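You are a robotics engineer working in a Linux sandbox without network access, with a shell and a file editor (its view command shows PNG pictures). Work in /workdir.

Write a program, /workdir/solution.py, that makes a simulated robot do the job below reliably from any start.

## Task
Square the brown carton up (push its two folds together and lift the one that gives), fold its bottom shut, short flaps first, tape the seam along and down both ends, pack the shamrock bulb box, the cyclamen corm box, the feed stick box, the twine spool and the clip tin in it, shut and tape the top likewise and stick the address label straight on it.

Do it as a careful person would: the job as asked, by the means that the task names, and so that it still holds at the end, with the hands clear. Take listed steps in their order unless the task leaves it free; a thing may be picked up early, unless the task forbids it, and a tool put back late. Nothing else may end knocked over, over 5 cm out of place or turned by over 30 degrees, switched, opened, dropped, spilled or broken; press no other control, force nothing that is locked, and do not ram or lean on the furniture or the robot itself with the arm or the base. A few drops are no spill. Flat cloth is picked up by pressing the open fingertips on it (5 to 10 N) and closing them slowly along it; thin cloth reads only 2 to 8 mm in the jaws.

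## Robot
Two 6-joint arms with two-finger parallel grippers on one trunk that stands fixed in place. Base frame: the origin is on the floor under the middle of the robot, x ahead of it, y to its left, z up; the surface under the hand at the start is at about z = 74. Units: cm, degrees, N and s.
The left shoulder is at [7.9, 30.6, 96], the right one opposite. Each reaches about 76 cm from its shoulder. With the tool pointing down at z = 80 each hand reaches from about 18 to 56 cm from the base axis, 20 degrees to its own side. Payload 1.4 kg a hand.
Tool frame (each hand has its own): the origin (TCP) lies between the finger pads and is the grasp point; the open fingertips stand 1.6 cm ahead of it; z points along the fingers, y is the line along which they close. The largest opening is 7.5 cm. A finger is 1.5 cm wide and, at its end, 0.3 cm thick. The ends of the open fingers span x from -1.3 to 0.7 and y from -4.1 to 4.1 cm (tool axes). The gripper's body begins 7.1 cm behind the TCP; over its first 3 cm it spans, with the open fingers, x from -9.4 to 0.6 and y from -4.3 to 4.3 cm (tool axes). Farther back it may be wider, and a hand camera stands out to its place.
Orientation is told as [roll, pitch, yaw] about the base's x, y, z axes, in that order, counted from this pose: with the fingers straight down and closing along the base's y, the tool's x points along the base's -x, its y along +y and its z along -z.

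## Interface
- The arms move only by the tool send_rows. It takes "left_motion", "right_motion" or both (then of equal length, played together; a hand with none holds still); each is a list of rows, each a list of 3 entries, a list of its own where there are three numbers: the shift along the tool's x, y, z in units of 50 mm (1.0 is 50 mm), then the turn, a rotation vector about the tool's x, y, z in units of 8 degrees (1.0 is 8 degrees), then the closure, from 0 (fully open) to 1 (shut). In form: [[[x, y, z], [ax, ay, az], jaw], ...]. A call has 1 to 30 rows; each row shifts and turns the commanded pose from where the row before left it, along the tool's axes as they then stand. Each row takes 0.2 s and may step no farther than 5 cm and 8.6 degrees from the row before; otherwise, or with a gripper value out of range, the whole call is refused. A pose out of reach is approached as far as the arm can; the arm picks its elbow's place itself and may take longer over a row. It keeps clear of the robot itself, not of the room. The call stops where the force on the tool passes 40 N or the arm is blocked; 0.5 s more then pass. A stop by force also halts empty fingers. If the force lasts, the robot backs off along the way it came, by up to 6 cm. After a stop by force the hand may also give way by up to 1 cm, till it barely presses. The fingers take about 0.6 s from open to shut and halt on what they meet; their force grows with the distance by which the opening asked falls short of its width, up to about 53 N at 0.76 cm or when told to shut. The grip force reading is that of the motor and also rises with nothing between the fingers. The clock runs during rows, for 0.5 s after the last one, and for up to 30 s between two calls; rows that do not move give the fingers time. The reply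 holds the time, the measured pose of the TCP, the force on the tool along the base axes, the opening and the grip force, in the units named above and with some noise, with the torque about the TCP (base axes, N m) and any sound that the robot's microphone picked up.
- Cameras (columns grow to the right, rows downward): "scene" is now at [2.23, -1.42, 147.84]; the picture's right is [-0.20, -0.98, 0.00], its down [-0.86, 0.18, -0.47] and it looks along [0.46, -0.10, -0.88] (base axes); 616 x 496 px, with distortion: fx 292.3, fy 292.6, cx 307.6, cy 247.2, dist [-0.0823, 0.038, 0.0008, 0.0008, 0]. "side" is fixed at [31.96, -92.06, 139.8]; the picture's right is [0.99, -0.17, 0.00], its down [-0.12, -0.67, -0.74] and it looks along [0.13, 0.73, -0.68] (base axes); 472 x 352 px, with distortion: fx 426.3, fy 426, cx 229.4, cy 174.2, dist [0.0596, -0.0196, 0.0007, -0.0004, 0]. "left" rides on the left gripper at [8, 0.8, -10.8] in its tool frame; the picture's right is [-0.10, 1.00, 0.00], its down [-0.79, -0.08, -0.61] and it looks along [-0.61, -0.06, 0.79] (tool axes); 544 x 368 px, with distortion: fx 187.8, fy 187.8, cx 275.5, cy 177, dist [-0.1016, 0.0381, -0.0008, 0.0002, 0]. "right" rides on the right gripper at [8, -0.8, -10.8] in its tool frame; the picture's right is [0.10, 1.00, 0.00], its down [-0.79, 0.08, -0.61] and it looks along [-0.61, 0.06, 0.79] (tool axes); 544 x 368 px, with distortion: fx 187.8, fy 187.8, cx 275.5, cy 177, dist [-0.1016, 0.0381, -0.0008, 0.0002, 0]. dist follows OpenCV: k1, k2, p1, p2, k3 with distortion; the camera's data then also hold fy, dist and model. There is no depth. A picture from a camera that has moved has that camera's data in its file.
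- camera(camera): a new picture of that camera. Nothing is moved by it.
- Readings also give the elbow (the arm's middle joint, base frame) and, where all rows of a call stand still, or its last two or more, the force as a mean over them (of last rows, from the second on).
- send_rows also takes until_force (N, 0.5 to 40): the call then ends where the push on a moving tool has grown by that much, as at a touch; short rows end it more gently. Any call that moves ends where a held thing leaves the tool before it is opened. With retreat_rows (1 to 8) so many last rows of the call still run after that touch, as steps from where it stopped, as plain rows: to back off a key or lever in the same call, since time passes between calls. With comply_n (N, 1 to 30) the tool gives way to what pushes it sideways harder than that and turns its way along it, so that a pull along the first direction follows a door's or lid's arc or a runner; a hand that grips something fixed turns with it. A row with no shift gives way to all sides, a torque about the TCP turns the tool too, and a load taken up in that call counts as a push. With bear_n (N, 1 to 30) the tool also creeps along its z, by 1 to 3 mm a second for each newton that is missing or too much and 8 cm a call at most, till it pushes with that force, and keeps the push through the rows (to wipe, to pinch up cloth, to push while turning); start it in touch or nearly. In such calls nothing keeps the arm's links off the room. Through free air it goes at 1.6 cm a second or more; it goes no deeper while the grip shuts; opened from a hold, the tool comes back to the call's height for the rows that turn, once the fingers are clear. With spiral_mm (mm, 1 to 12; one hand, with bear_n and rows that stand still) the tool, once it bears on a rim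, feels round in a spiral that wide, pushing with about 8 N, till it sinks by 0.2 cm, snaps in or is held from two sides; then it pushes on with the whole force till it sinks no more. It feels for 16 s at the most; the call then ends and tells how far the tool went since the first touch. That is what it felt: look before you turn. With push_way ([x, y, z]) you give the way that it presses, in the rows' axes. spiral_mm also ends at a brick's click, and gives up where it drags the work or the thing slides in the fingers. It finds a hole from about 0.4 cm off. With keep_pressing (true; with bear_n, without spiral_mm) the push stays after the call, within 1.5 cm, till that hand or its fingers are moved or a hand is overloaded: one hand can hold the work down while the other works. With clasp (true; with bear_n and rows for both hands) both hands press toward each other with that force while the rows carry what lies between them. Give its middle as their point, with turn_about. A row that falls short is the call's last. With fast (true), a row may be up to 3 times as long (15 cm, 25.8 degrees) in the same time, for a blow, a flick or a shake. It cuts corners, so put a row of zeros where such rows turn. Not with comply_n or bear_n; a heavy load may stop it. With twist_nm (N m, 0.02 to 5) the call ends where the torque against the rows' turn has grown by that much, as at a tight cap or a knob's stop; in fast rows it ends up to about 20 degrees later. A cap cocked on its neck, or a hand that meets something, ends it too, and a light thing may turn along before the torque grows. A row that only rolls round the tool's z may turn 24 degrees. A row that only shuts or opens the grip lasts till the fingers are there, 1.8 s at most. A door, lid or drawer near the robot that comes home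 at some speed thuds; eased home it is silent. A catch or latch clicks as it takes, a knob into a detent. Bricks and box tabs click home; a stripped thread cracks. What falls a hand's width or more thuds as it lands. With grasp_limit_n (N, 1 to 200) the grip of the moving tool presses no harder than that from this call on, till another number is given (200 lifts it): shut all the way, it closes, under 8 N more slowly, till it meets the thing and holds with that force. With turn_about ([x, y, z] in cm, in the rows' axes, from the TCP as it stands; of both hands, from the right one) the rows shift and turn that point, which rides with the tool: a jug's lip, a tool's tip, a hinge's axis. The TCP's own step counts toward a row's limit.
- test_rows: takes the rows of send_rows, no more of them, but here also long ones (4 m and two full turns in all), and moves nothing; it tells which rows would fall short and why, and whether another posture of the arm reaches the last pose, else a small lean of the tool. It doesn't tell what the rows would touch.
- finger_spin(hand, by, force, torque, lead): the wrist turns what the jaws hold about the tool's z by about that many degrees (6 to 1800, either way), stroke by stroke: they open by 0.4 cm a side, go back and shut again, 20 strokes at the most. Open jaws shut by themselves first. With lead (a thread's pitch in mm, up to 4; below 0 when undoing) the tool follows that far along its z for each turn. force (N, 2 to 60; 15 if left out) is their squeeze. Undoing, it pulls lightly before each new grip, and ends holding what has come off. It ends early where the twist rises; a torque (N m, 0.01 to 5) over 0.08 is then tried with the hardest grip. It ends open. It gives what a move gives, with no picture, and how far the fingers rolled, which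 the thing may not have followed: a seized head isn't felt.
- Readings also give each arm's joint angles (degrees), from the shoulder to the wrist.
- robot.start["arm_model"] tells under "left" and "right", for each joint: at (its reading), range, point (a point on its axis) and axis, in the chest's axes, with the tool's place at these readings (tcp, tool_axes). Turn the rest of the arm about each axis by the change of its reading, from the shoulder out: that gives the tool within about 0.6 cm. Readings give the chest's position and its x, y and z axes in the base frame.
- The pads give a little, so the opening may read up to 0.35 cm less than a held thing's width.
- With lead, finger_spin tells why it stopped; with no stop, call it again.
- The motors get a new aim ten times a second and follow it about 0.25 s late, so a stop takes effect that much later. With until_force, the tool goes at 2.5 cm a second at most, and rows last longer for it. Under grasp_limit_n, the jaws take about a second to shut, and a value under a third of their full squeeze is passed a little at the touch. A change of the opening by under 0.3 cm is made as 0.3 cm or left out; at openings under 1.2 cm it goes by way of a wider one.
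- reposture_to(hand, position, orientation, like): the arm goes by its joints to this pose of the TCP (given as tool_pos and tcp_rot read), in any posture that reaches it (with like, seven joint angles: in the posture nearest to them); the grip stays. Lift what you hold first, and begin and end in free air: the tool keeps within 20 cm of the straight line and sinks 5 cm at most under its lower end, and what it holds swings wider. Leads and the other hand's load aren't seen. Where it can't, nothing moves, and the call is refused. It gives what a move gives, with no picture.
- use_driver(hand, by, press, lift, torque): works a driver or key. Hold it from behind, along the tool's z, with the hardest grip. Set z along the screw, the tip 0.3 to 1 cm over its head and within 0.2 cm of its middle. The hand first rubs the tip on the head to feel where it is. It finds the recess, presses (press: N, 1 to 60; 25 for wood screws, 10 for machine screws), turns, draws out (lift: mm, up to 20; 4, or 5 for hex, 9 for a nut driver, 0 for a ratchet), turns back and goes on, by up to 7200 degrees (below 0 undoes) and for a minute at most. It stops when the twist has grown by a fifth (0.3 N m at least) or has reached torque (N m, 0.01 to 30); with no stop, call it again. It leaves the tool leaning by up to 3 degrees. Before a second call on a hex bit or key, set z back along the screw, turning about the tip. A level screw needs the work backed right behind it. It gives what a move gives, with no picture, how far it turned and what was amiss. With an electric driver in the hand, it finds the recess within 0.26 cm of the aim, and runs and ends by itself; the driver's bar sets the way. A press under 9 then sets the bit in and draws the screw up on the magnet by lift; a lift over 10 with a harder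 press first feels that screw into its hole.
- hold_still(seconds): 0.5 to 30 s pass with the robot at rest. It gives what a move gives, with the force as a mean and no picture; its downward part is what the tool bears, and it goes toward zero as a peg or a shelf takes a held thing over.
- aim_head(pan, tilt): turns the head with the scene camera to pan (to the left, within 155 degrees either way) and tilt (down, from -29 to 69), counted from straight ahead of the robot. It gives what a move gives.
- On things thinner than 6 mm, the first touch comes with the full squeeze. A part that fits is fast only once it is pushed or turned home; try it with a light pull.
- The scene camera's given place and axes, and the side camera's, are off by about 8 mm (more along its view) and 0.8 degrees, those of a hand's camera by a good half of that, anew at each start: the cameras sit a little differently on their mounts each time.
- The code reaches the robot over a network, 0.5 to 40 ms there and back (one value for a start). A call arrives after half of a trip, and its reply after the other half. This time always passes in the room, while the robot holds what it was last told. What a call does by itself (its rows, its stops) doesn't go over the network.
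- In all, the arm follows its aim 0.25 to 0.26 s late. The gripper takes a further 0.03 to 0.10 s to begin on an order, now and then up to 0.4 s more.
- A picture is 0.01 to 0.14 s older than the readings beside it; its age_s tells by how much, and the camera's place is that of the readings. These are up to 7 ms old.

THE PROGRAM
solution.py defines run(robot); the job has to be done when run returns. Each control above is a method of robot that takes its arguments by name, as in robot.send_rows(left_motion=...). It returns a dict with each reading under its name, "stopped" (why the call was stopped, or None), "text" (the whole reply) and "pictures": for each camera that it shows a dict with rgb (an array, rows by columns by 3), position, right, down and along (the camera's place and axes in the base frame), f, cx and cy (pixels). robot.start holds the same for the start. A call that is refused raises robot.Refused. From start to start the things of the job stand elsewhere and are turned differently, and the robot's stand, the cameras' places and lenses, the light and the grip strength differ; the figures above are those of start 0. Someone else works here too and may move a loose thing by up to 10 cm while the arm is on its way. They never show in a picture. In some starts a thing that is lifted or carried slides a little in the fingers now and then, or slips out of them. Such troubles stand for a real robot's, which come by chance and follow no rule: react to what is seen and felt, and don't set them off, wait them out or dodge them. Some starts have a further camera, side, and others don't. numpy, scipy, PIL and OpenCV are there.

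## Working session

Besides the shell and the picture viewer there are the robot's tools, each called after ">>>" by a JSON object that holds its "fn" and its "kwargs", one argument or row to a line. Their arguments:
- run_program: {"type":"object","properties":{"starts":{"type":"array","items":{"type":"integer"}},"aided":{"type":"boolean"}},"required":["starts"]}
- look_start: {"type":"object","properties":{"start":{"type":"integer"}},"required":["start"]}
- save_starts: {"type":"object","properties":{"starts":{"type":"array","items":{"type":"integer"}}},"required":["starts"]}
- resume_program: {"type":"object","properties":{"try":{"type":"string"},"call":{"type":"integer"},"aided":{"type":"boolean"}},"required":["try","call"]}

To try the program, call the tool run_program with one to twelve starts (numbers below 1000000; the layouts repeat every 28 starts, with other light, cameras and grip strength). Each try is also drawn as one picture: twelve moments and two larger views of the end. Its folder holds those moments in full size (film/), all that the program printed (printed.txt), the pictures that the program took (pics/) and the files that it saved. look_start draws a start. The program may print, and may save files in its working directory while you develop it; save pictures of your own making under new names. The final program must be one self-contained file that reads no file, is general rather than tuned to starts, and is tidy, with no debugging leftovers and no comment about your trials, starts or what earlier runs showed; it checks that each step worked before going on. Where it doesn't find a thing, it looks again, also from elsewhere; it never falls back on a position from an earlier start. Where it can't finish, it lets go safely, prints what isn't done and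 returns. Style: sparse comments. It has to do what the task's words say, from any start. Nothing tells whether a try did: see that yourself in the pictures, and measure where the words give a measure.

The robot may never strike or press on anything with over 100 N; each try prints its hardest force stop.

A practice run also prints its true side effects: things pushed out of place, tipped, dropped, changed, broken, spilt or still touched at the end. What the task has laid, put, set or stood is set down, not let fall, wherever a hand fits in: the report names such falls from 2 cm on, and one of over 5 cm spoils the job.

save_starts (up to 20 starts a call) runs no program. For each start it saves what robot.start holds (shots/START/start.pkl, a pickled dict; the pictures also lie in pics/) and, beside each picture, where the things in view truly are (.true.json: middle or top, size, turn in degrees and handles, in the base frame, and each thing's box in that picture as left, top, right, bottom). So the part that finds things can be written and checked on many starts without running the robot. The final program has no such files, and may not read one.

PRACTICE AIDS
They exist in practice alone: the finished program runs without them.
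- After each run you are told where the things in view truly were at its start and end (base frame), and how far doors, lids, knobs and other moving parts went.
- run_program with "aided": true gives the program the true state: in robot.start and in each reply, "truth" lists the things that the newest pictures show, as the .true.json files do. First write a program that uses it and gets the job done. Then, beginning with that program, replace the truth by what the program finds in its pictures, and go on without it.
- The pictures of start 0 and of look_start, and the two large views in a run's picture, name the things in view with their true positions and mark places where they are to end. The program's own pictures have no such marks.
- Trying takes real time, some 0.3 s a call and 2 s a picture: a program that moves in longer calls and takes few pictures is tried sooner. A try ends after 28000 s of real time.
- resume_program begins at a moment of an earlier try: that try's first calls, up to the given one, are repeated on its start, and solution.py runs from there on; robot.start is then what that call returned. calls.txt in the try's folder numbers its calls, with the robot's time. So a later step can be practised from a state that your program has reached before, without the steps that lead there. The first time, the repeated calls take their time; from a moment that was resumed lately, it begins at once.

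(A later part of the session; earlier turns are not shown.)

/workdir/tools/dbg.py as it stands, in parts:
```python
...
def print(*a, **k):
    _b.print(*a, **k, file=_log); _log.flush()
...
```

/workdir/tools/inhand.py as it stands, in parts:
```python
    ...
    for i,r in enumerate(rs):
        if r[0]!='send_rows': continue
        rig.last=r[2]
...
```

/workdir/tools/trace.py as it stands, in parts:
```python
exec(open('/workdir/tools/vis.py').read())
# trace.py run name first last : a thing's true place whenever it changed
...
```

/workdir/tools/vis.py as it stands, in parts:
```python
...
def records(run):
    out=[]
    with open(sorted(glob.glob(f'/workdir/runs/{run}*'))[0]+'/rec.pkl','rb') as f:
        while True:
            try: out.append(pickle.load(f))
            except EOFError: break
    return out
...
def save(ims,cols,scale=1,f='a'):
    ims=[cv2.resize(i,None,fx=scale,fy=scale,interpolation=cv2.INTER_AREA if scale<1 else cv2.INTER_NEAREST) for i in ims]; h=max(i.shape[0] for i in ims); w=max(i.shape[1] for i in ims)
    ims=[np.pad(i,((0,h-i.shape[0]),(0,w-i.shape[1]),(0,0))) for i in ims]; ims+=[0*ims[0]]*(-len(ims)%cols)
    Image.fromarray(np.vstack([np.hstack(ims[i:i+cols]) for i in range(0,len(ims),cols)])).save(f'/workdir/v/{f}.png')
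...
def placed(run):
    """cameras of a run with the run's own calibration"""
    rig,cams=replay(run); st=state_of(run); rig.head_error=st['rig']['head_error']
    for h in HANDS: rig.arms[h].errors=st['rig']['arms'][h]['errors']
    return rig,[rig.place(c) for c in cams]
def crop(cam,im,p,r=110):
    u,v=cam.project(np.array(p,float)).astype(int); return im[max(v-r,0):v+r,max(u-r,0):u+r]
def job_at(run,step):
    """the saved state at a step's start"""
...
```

View /workdir/v/a.png

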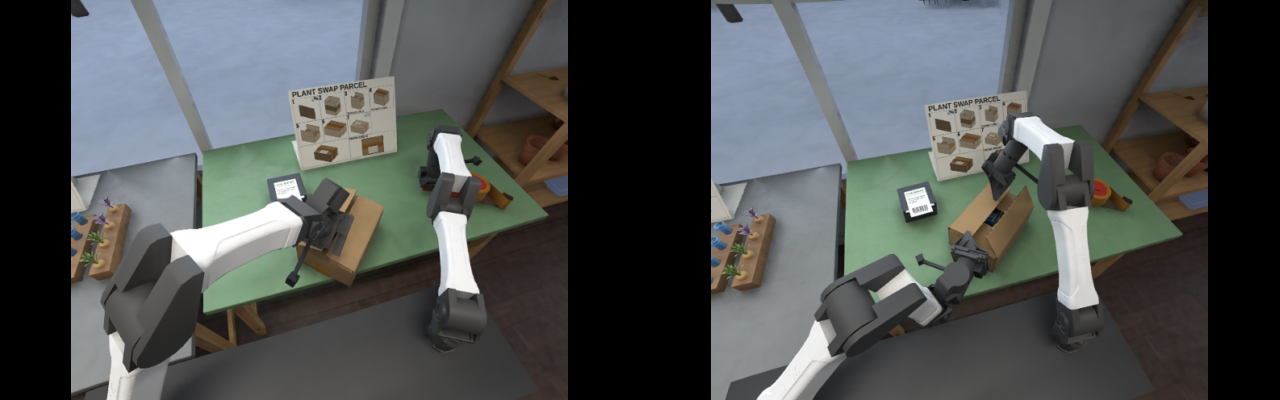

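```bash
cd /workdir; cat > /tmp/l.py <<'E'
exec(open('/workdir/tools/vis.py').read())
ims=[]
for run,ns in (('103_start3',(269,281,293,317)),('103_start7',(250,263,287,229))):
    rig,cams=placed(run)
    for c in cams:
        if c.n in ns: ims.append(crop(c,c.rgb,(48,-18,83),75))
save(ims,4,2)
rs=records('103_start13')
for i in (450,452,453,454): print(i,rs[i][2]['right_joint angles'],rs[i][2]['right_elbow'],rs[i][2]['text'][:150].replace('\n','|'))
for i in range(len(rs)):
    if rs[i][0]=='send_rows' and abs(rs[i][2]['right_opening']-2.18)<.05 and rs[i-1][0]=='send_rows' and rs[i-1][2]['right_opening']>5: print(i,rs[i][2]['right_joint angles'])
J,_=job_at('103_start13',8); print(J.parking,J.gun,J.rig.arms['right'].errors)
E
python3 /tmp/l.py
```

```text
450 [-29.2, 65.6, 0.0, 34.0, 66.7, 105.5, -98.9] [28.71, -42.7, 106.9] clock: 1117.5|left_tool_pos: [34.84, -9.97, 85.81]|left_tcp_rot: [3.1, -28.1, -43.1]|left_ft_force: [-1.7, 2.8, 14.4]|left_torque: [-0.12, 0.01, 0.09]
452 [-29.7, 76.3, 0.0, 33.8, 61.5, 105.6, -98.6] [30.0, -43.7, 102.3] clock: 1119.6|left_tool_pos: [34.84, -9.97, 85.81]|left_tcp_rot: [3.1, -28.1, -43.1]|left_ft_force: [-2.1, 3.7, 16.4]|left_torque: [-0.08, -0.06, 0.22
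453 [-29.9, 75.6, 0.0, 35.1, 61.2, 105.6, -98.8] [29.92, -43.8, 102.51] clock: 1120.5|left_tool_pos: [34.84, -9.97, 85.81]|left_tcp_rot: [3.1, -28.1, -43.1]|left_ft_force: [-2.8, 2.6, 15.8]|left_mean force: [-2.36, 1.99, 1
454 [-29.8, 74.2, 0.0, 35.9, 66.5, 103.2, -99.3] [29.79, -43.58, 103.2] clock: 1122.6|left_tool_pos: [35.24, -10.41, 87.08]|left_tcp_rot: [3.0, -30.3, -42.6]|left_ft_force: [-0.8, 0.7, 2.8]|left_torque: [0.01, 0.02, 0.03]|
172 [-58.4, 61.4, 0.0, 63.2, 27.6, 49.5, -63.4]
214 [-29.7, 68.4, 0.0, 49.3, 53.4, 105.6, -99.0]
453 [-29.9, 75.6, 0.0, 35.1, 61.2, 105.6, -98.8]
[  48.13  -70.55 -112.  ] [  49.12  -70.93 -112.95] [ 0.41  0.1   0.09  6.88  0.71  2.57  2.15 -0.87 -0.62 -0.23  0.14  0.09  0.53 -0.16 -0.23]
```

View /workdir/v/a.png

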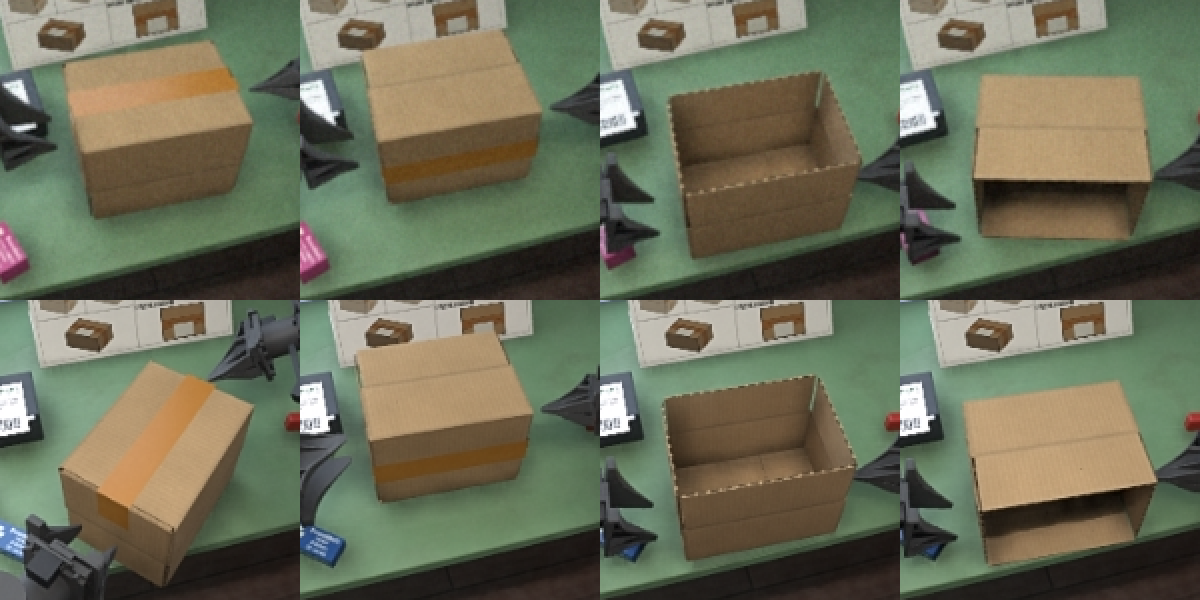

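```bash
cd /workdir; wc -l src/*.py; ls
```

```text
   143 src/a_kin.py
   219 src/b_rig.py
    46 src/c_shape.py
   147 src/d_plan.py
   114 src/e_things.py
   332 src/f_see.py
   141 src/g_eyes.py
   243 src/h_square.py
   117 src/i_fold.py
   144 src/j_tape.py
   187 src/k_pack.py
    81 src/l_label.py
   111 src/m_job.py
  2025 total
__pycache__
exp
old
pics
runs
shots
solution.py
src
start0
tools
v
```

```bash
cd /workdir; cat src/m_job.py src/b_rig.py exp/job.py
```

```text
FOLD_WAY = -80


def zone(spot, way, s, t, length, width):
    axes = turn(Z, way)
    return Box(vec(*spot[:2], TABLE) + axes @ vec(s, t, 0), axes, (length, width, 60))


def tape_way(spot):
    """The gun has to pass the left arm, so the seam points nearly at that shoulder."""
    return bearing(vec(*spot, 0) - shoulder("left")) + np.interp(spot[1], (-32, -24), (1, 4))


def roll_way(spot):
    """Both hands can stand square to the end walls."""
    return -92 + 0.9 * min(spot[1] + 19, 0)


def work_zones(spot):
    return [zone(spot, way, 0, 0, 24.7, 18) for way in (FOLD_WAY, tape_way(spot))]


def roll_zones(spot):
    return [zone(spot, roll_way(spot), 0, 0, 24.7, 27.6)]


def packing_zones(spot):
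    return [zone(spot, FOLD_WAY, 0, 0, 24.7, 18), zone(spot + vec(2, 0), roll_way(spot), 0, 0, 24.7, 18)]


class Job(Labeller):
    def prepare(self):
        self.survey()
        boxes, front = self.room.boxes, self.table[0]
        points = np.vstack([edge_points(boxes[key].corners()[[0, 2, 6, 4]], True) for key in ("feeder", "feeder label")])

        def beside_feeder(x, zones):
            return next(vec(x, y) for y in np.arange(-17, -90, -1) if min(z.distance(points).min() for z in zones((x, y))) > 3.5)

        self.roll_spot = beside_feeder(max(44, front + 17), roll_zones)
        self.spot = beside_feeder(max(43.5, front + 10), work_zones)
        if self.spot[1] < -24:
            self.spot = beside_feeder(max(41, front + 10), work_zones)
        self.pack_spot = beside_feeder(max(41, front + 8), lambda spot: packing_zones(spot) + [zone(spot, -90, -18, 0, 13, 8)])
        self.zones = roll_zones(self.roll_spot) + work_zones(self.spot) + packing_zones(self.pack_spot)
        self.parking = self.parking_place(self.zones + [boxes["poster"]])

    def open_up(self):
        for attempt in range(9):
            flat = self.opening_place()
            foot, way = flat.wall(0)[0], bearing(flat.axes[:, 0])
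            self.clear(self.zones + [zone(foot, way, -12, -3, 14, 11), zone(foot, way, 8.5, 0, 40, 26)])
            if flat is not self.carton:
                self.slide(flat)
            elif self.square((0.5, 0.62, 0.38)[attempt % 3]):
                return
        raise Failed("the carton does not open")

    def stand(self, stance):
        """Rolls the carton a quarter turn at a time, well away from the table's edge."""
        for _ in range(5):
            if self.carton.stance == stance:
                return
            self.bring(self.roll_spot, roll_way(self.roll_spot), 3)
            roll = max((90, -90), key=lambda a: self.carton.rolled(a).axes[:, 2] @ (Z * stance + X * 0.5))
            spot = self.pack_spot + (2, 0) if self.carton.rolled(roll).stance == UPRIGHT else self.roll_spot
            self.carry(spot, roll_way(spot), roll, 2)
        raise Failed("the carton was not turned")

    def fold_bottom(self):
        self.stand(BOTTOM_UP)
        self.bring(self.spot, FOLD_WAY)
        self.fold_short(130)
        self.fold_near()

    def fetch_gun(self):
        self.rest("left")
        self.take_gun(CARRY_GRIP)
        self.home = self.gun
        self.lay_gun(self.parking)

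    def tape_seam(self):
        self.bring(self.spot, tape_way(self.spot), 1.5)
        self.hold_shut()
        self.take_gun(WORK_GRIP)
        self.tape()
        self.lay_gun(self.parking)
        self.see_carton(free=HANDS)

    def turn_over(self):
        self.stand(UPRIGHT)
        self.bring(self.pack_spot, FOLD_WAY)

    def fold_top(self):
        self.bring(self.pack_spot, FOLD_WAY, 3)
        self.fold_short(126)
        self.fold_near()

    def return_gun(self):
        self.rest("left")
        self.take_gun(CARRY_GRIP)
        self.lay_gun(self.home)
        self.rest("right")

    def steps(self):
        return [("finding the things", self.prepare), ("squaring the carton", self.open_up),
                ("folding the bottom", self.fold_bottom), ("fetching the tape gun", self.fetch_gun), ("taping the bottom", self.tape_seam),
                ("turning the carton over", self.turn_over), ("packing", self.pack), ("folding the top", self.fold_top),
                ("taping the top", self.tape_seam), ("putting the tape gun back", self.return_gun), ("sticking the label on", self.label)]


class Failed(Exception):
    pass


# Ranges of log(green / red), log(green / blue) and log brightness, counted from the table's colour.
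COLOURS = {
    "table": ((-0.12, 0.11), (-0.15, 0.15), (-1.6, 0.45)),
    "green": ((0.12, 1.0), (-0.08, 0.7), (-2.0, 0.6)),
    "pink": ((-1.5, -0.38), (-1.2, -0.27), (-1.5, 1.0)),
    "blue": ((-0.14, 0.8), (-1.3, -0.32), (-2.0, 0.8)),
    "yellow": ((-0.4, -0.1), (0.25, 2.0), (-1.2, 0.9)),
    "tan": ((-0.58, -0.3), (0.0, 0.36), (-1.0, 0.7)),
    "white": ((-0.36, -0.12), (-0.34, -0.03), (0.15, 1.2)),
    "grey": ((-0.36, -0.05), (-0.5, -0.14), (-3.0, 1.2)),
    "card": ((-0.62, -0.24), (-0.08, 0.42), (-1.3, 0.6)),
    "tape": ((-1.2, -0.45), (0.42, 2.0), (-1.6, 0.5)),
    "red": ((-3.0, -0.85), (-0.6, 0.3), (-2.0, 0.5)),
    "warm": ((-3.0, -0.4), (-0.7, 2.0), (-2.0, 1.0)),
}


class Camera:
    def __init__(self, data):
        self.rgb = np.ascontiguousarray(data["rgb"])
        self.pos = np.array(data["position"], float)
        axes = np.column_stack([data["right"], data["down"], data["along"]])
        self.R = Rotation.from_matrix(axes).as_matrix()
        self.K = np.array([[data["f"], 0, data["cx"]], [0, data.get("fy", data["f"]), data["cy"]], [0, 0, 1]])
        self.dist = np.array(data.get("dist", np.zeros(5)), float)
        self.smooth = cv2.GaussianBlur(self.rgb.astype(np.float32), (0, 0), 0.7) + 4
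        red, green, blue = cv2.split(np.log(self.smooth))
        tone = np.dstack([green - red, green - blue, (red + green + blue) / 3])
        table = tone[(np.abs(tone[..., 0] - 0.23) < 0.13) & (np.abs(tone[..., 1] - 0.22) < 0.12) & (tone[..., 2] > 4)]
        self.tone = tone - (np.median(table, 0) if len(table) > 3000 else (0.23, 0.21, 4.9))

    def mask(self, *colours):
        return np.any([self.printed() if name == "print" else cv2.inRange(self.tone, *zip(*COLOURS[name])) for name in colours], 0)

    def printed(self):
        """Fine white print on green, which blurs to the table's colour."""
        light, table = self.tone[..., 2], self.mask("table")
        grain = cv2.GaussianBlur(np.abs(light - cv2.medianBlur(light, 5)), (0, 0), 1.5)
        return table & (light > -0.25) & (grain > 0.012 + 1.5 * np.median(grain[table]))

    def project(self, points):
        c = (np.asarray(points, float) - self.pos) @ self.R
        depth = np.maximum(c[..., 2], 1e-3)
        x, y = np.clip(c[..., 0] / depth, -4, 4), np.clip(c[..., 1] / depth, -4, 4)
        k1, k2, p1, p2, k3 = self.dist
        r2 = x * x + y * y
        k = np.polyval([k3, k2, k1, 1], np.minimum(r2, 4))
        u = x * k + 2 * p1 * x * y + p2 * (r2 + 2 * x * x)
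        v = y * k + p1 * (r2 + 2 * y * y) + 2 * p2 * x * y
        return np.stack([u * self.K[0, 0] + self.K[0, 2], v * self.K[1, 1] + self.K[1, 2]], -1)

    def rays(self, pixels):
        px = np.asarray(pixels, float)
        stop = (cv2.TERM_CRITERIA_COUNT, 20, 0)
        xy = cv2.undistortPointsIter(px.reshape(-1, 1, 2), self.K, self.dist, None, None, stop).reshape(px.shape)
        return np.concatenate([xy, np.ones(px.shape[:-1] + (1,))], -1) @ self.R.T

    def on_plane(self, pixels, point, normal=Z):
        if np.ndim(point) == 0:
            point = Z * point
        d = self.rays(pixels)
        return self.pos + d * (((point - self.pos) @ normal) / (d @ normal))[..., None]

    def cast(self, points, z):
        """Where the points appear on a level plane."""
        d = points - self.pos
        return self.pos + d * ((z - self.pos[2]) / np.minimum(d[..., 2:], -0.5))


GIVE = np.degrees(1 / vec(80, 80, 80, 10, 10, 10))
NO_PUSH = (np.zeros(3), np.zeros(3))


class Arm:
    """One arm's errors (joint zeros, base shift, camera mount) and the load that bends it."""

    def __init__(self, hand):
        self.hand = hand
        self.errors = np.zeros(15)
        self.loads = {}

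    def true_pose(self, p, R, errors=None):
        errors = self.errors if errors is None else errors
        _, _, p, R = chain(self.hand, solve_arm(self.hand, p, R)[0] + errors[:6])
        return p + errors[6:9], R

    def joints(self, p, R):
        return solve_arm(self.hand, p - self.errors[6:9], R)[0]

    def command(self, p, R, push):
        """The pose to ask for so that the tool comes to p, R, pushing with (force, point in the tool)."""
        q = self.joints(p, R)
        torque = np.zeros(6)
        for force, point in list(self.loads.values()) + [(-push[0], push[1])]:
            torque += joint_torques(self.hand, q, p - self.errors[6:9] + R @ point, force)
        return chain(self.hand, q - self.errors[:6] - GIVE * torque)[2:]

    def reach(self, p, R, push=NO_PUSH):
        """How many degrees the nearest joint stays from its limit."""
        plain = margin(self.hand, p - self.errors[6:9], R)
        return plain if plain < -5 else min(plain + 6, margin(self.hand, *self.command(p, R, push)))


class Rig:
    """Turns way points in true coordinates into rows."""

    def __init__(self, robot):
        self.robot = robot
        self.last = robot.start
        self.arms = {h: Arm(h) for h in HANDS}
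        self.head_error = np.zeros(6)
        self.heard = ""
        self.cmd = {h: self.reading(h) for h in HANDS}
        self.goal = {}
        for h in HANDS:
            self.sync(h, 0.0)

    def sync(self, hand, jaw=None):
        self.goal[hand] = [*self.pose(hand), self.goal[hand][2] if jaw is None else jaw, NO_PUSH]

    def reading(self, hand):
        return np.array(self.last[hand + "_tool_pos"], float), rpy(*self.last[hand + "_tcp_rot"])

    def pose(self, hand):
        return self.arms[hand].true_pose(*self.reading(hand))

    def opening(self, hand):
        return self.last[hand + "_opening"]

    def force(self, hand):
        return np.array(self.last.get(hand + "_mean force", self.last[hand + "_ft_force"]), float)

    def look(self, name):
        cam = Camera(self.robot.camera(camera=name)["pictures"][name])
        cam.name, cam.given = name, (cam.pos, cam.R)
        if name in HANDS:
            cam.reading, cam.opening = self.reading(name), self.opening(name)
        return self.place(cam)

    def place(self, cam, errors=None):
        pos, R = cam.given
        if cam.name in HANDS:
            errors = self.arms[cam.name].errors if errors is None else errors
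            p0, R0 = cam.reading
            p1, R1 = self.arms[cam.name].true_pose(p0, R0, errors)
            cam.pos = p1 + R1 @ (R0.T @ (pos - p0) + errors[12:])
            cam.R = R1 @ from_rotvec(errors[9:12]) @ R0.T @ R
        elif cam.name == "scene":
            errors = self.head_error if errors is None else errors
            cam.pos, cam.R = pos + R @ errors[3:], R @ from_rotvec(errors[:3])
        return cam

    def wait(self, seconds):
        self.last = self.robot.hold_still(seconds=seconds)

    def head(self, pan, tilt):
        self.last = self.robot.aim_head(pan=float(pan), tilt=float(tilt))

    def follow(self, paths, step=3.0, spin=7.0, **options):
        """paths: for each hand a list of (position, axes, jaw, push); None keeps the value before."""
        now = {h: self.goal[h] for h in paths}
        tracks = {h: [] for h in paths}
        for i in range(max(map(len, paths.values()))):
            goal, count = {}, 1
            for h, path in paths.items():
                given = (tuple(path[i]) if i < len(path) else ()) + (None,) * 4
                goal[h] = [now[h][k] if given[k] is None else given[k] for k in range(4)]
                far = max(np.linalg.norm(goal[h][0] - now[h][0]), np.linalg.norm(goal[h][0] - now[h][0] + 0.4 * (goal[h][3][0] - now[h][3][0]))) / step
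                round_ = np.linalg.norm(rotvec(now[h][1].T @ goal[h][1])) / spin
                count = max(count, int(np.ceil(max(far, round_) - 1e-6)))
            for h in paths:
                (p0, R0, _, f0), (p1, R1, jaw, f1) = now[h], goal[h]
                twist = rotvec(R0.T @ R1)
                for s in np.arange(1, count + 1) / count:
                    push = (f0[0] + (f1[0] - f0[0]) * s, f1[1] if f1[0].any() else f0[1])
                    tracks[h].append([p0 + (p1 - p0) * s, R0 @ from_rotvec(twist * s), jaw, push])
                now[h] = goal[h]
        return self.play(tracks, options)

    def play(self, tracks, options):
        """Gives False where the arms were stopped, or fell well short of a pose."""
        rows, stations = {h: [] for h in tracks}, []
        at = {h: self.cmd[h] for h in tracks}
        length = len(next(iter(tracks.values())))
        for i in range(length):
            to = {h: reachable(h, *self.arms[h].command(t[i][0], t[i][1], t[i][3]), t[i][3][1]) for h, t in tracks.items()}
            twist = {h: rotvec(at[h][1].T @ to[h][1]) for h in tracks}
            count = int(max(max(np.linalg.norm(to[h][0] - at[h][0]) / 4.9, np.linalg.norm(twist[h]) / 8.4) for h in tracks)) + 1
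            for h in tracks:
                shift = (to[h][0] - at[h][0]) / count
                for k in range(count):
                    R = at[h][1] @ from_rotvec(twist[h] * k / count)
                    rows[h].append([(R.T @ shift / 5).tolist(), (twist[h] / count / 8).tolist(), float(tracks[h][i][2])])
            at, stations = to, stations + [i] * count
        chunk = int(np.ceil(len(stations) / np.ceil(len(stations) / 30)))
        for i in range(0, len(stations), chunk):
            self.last = self.robot.send_rows(**{h + "_motion": r[i:i + chunk] for h, r in rows.items()}, **options)
            self.heard += self.last.get("heard", "")
            short = re.search(r"row (\d+): [^;]*; short by ([\d.]+) cm and ([\d.]+) degrees", self.last["text"])
            if self.last["stopped"] or "out of reach" in self.last["text"]:
                for h in tracks:
                    self.cmd[h] = self.reading(h)
                    self.sync(h, rows[h][i:i + chunk][-1][2])
                if self.last["stopped"] or not short or float(short[2]) > 2.5 or float(short[3]) > 10:
                    return False
                done = stations[i + int(short[1]) - 1] + 1
                return done == length or self.play({h: t[done:] for h, t in tracks.items()}, options)
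        for h in tracks:
            self.cmd[h], self.goal[h] = at[h], tracks[h][-1]
        return True

    def move(self, hand, p=None, R=None, jaw=None, push=None, **options):
        return self.follow({hand: [(p, R, jaw, push)]}, **options)

import sys as _sys
_KINDS={c.__name__:c for c in (Box,Carton,Item,Arm)}
def _plain(o):
    if type(o).__name__ in _KINDS: return {'__kind':type(o).__name__,**{k:_plain(v) for k,v in vars(o).items()}}
    if isinstance(o,dict): return {k:_plain(v) for k,v in o.items()}
    if type(o) in (list,tuple): return type(o)(_plain(v) for v in o)
    return o
def _live(o):
    if isinstance(o,dict) and '__kind' in o:
        x=object.__new__(_KINDS[o['__kind']]); x.__dict__.update({k:_live(v) for k,v in o.items() if k!='__kind'}); return x
    if isinstance(o,dict): return {k:_live(v) for k,v in o.items()}
    if type(o) in (list,tuple): return type(o)(_live(v) for v in o)
    return o
def save_job(job,step):
    d=dict(step=step,job={k:v for k,v in vars(job).items() if k not in('rig','room')},rig={k:v for k,v in vars(job.rig).items() if k not in('robot','last')},room={k:v for k,v in vars(job.room).items() if k!='rig'})
    _pk.dump(_plain(d),open(f'state{Proxy.me.n}.pkl','wb'))
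def load_job(job):
    import os,shutil,glob
    px=Proxy.me
    have=[int(os.path.basename(f)[5:-4]) for f in glob.glob(px.source+'/state*.pkl')]
    for k in have:
        if k<px.upto: shutil.copy(f'{px.source}/state{k}.pkl','.')
    have=[k for k in have if k<=px.upto]
    if not have: return 0
    n=max(have); d=_live(_pk.load(open(f'{px.source}/state{n}.pkl','rb')))
    for rec in px.old[1:n+1]:
        _pk.dump(rec,px.out)
        if rec[0]!='camera': job.rig.last=px.unpack(rec[2])
    px.n=n; px.newest=px.unpack(px.old[n][2])
    if n==px.upto: print("======== live from",n)
    vars(job).update({k:v for k,v in d["job"].items() if k!="cam"}); vars(job.rig).update(d['rig']); vars(job.room).update(d['room'])
    return d['step']
def _where():
    f=_sys._getframe(2); names=[]
    while f and len(names)<3:
        n=f.f_code.co_name
        if n not in('follow','must','move','travel','<dictcomp>','<listcomp>','<genexpr>','run','roll','_w') and not n.startswith('_'): names.append(n)
        f=f.f_back
    return '<'.join(names[:2])
def _spy(cls,name,after):
    old=getattr(cls,name)
    def _w(self,*a,**k):
        r=old(self,*a,**k); after(self,r,*a,**k); return r
    setattr(cls,name,_w)
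def _played(rig,r,tracks,options):
    t=f"#{Proxy.me.n} {rig.last['clock']:.0f}s {_where()}"
    for h in tracks:
        p,R=rig.pose(h)
        t+=f" | {h[0]} p{p.round(1)} e{(p-tracks[h][-1][0]).round(1)} a{np.linalg.norm(rotvec(R@tracks[h][-1][1].T)):.0f} F{rig.force(h).round(0)} o{rig.opening(h)}"
    print(t)
_spy(Rig,'play',_played)
_track=track; _fits=[]
def track(*a):
    r=_track(*a); _fits.append(f'{r[1]:.2f}/{r[2]:.2f}'); return r
def _carton(job,r,*a,**k):
    print(f"#{Proxy.me.n} SEE {_where()} carton {r.middle.round(1)} way {bearing(r.axes[:,0]):.1f} shear {r.shear:.0f} fits {' '.join(_fits)}"); _fits.clear()
    if any('carton' in t['name'] for t in Proxy.me.newest.get('truth',[])): true_carton(r)
_spy(Eyes,'see_carton',_carton)
def _tt(name):
    t=T(name); return '' if not t else f" TRUE {t.get('centre',t.get('top'))} y{t.get('yaw')} t{t.get('tilt')}"
def _item(job,r,name,cam,*a):
    i=job.items.get(name); print(f"#{Proxy.me.n} SEE {name} by {cam.name}: "+(f"{i.middle.round(1)} y{i.yaw:.0f}" if r else 'NOT FOUND')+_tt(name))
_spy(Eyes,'see_item',_item)
_spy(Eyes,'see_gun',lambda job,r,cam,*a: print(f"#{Proxy.me.n} SEE gun by {cam.name}: {job.gun.round(1) if r else 'NOT FOUND'}"+_tt('red tape gun')))
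_spy(Eyes,'see_feeder',lambda job,r,cam,*a: print(f"#{Proxy.me.n} SEE feeder by {cam.name}: {job.feeder.round(1) if r else 'NOT FOUND'}"+_tt('address label')))
_fl=find_label
def find_label(cam,pinch,way,*a):
    r=_fl(cam,pinch,way,*a); print(f"#{Proxy.me.n} SEE label expected {pinch.round(1)} {way:.1f}: "+(f"{r[0].round(1)} {r[1]:.1f}" if r else 'NOT FOUND')+_tt('address label')); return r
_spy(Taper,'take_gun',lambda job,r,*a: job.rig.look('right'))
_spy(Taper,'unpin',lambda job,r,*a: job.rig.look('right'))
_get=Proxy.__getattr__
def _loud(self,name):
    call=_get(self,name)
    def _c(**k):
        r=call(**k)
        if name!='camera':
            e=extra(r)
            if e or r.get('stopped'): print(f"     >> #{self.n}",r.get('stopped') or '',e[:300])
        return r
    return _c
Proxy.__getattr__=_loud
UPTO=99
def run(robot):
    job=Job(robot); first=load_job(job) if robot.source else 0
    for i,(name,step) in enumerate(job.steps()):
        if i<first: continue
        save_job(job,i)
        if i>=UPTO: break
        print(f"=== STEP {i} {name} at call {Proxy.me.n} clock {job.rig.last['clock']:.0f} cpu {_time.process_time():.0f}")
        step()
    print(f"=== DONE at call {Proxy.me.n} clock {job.rig.last['clock']:.0f}")
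```

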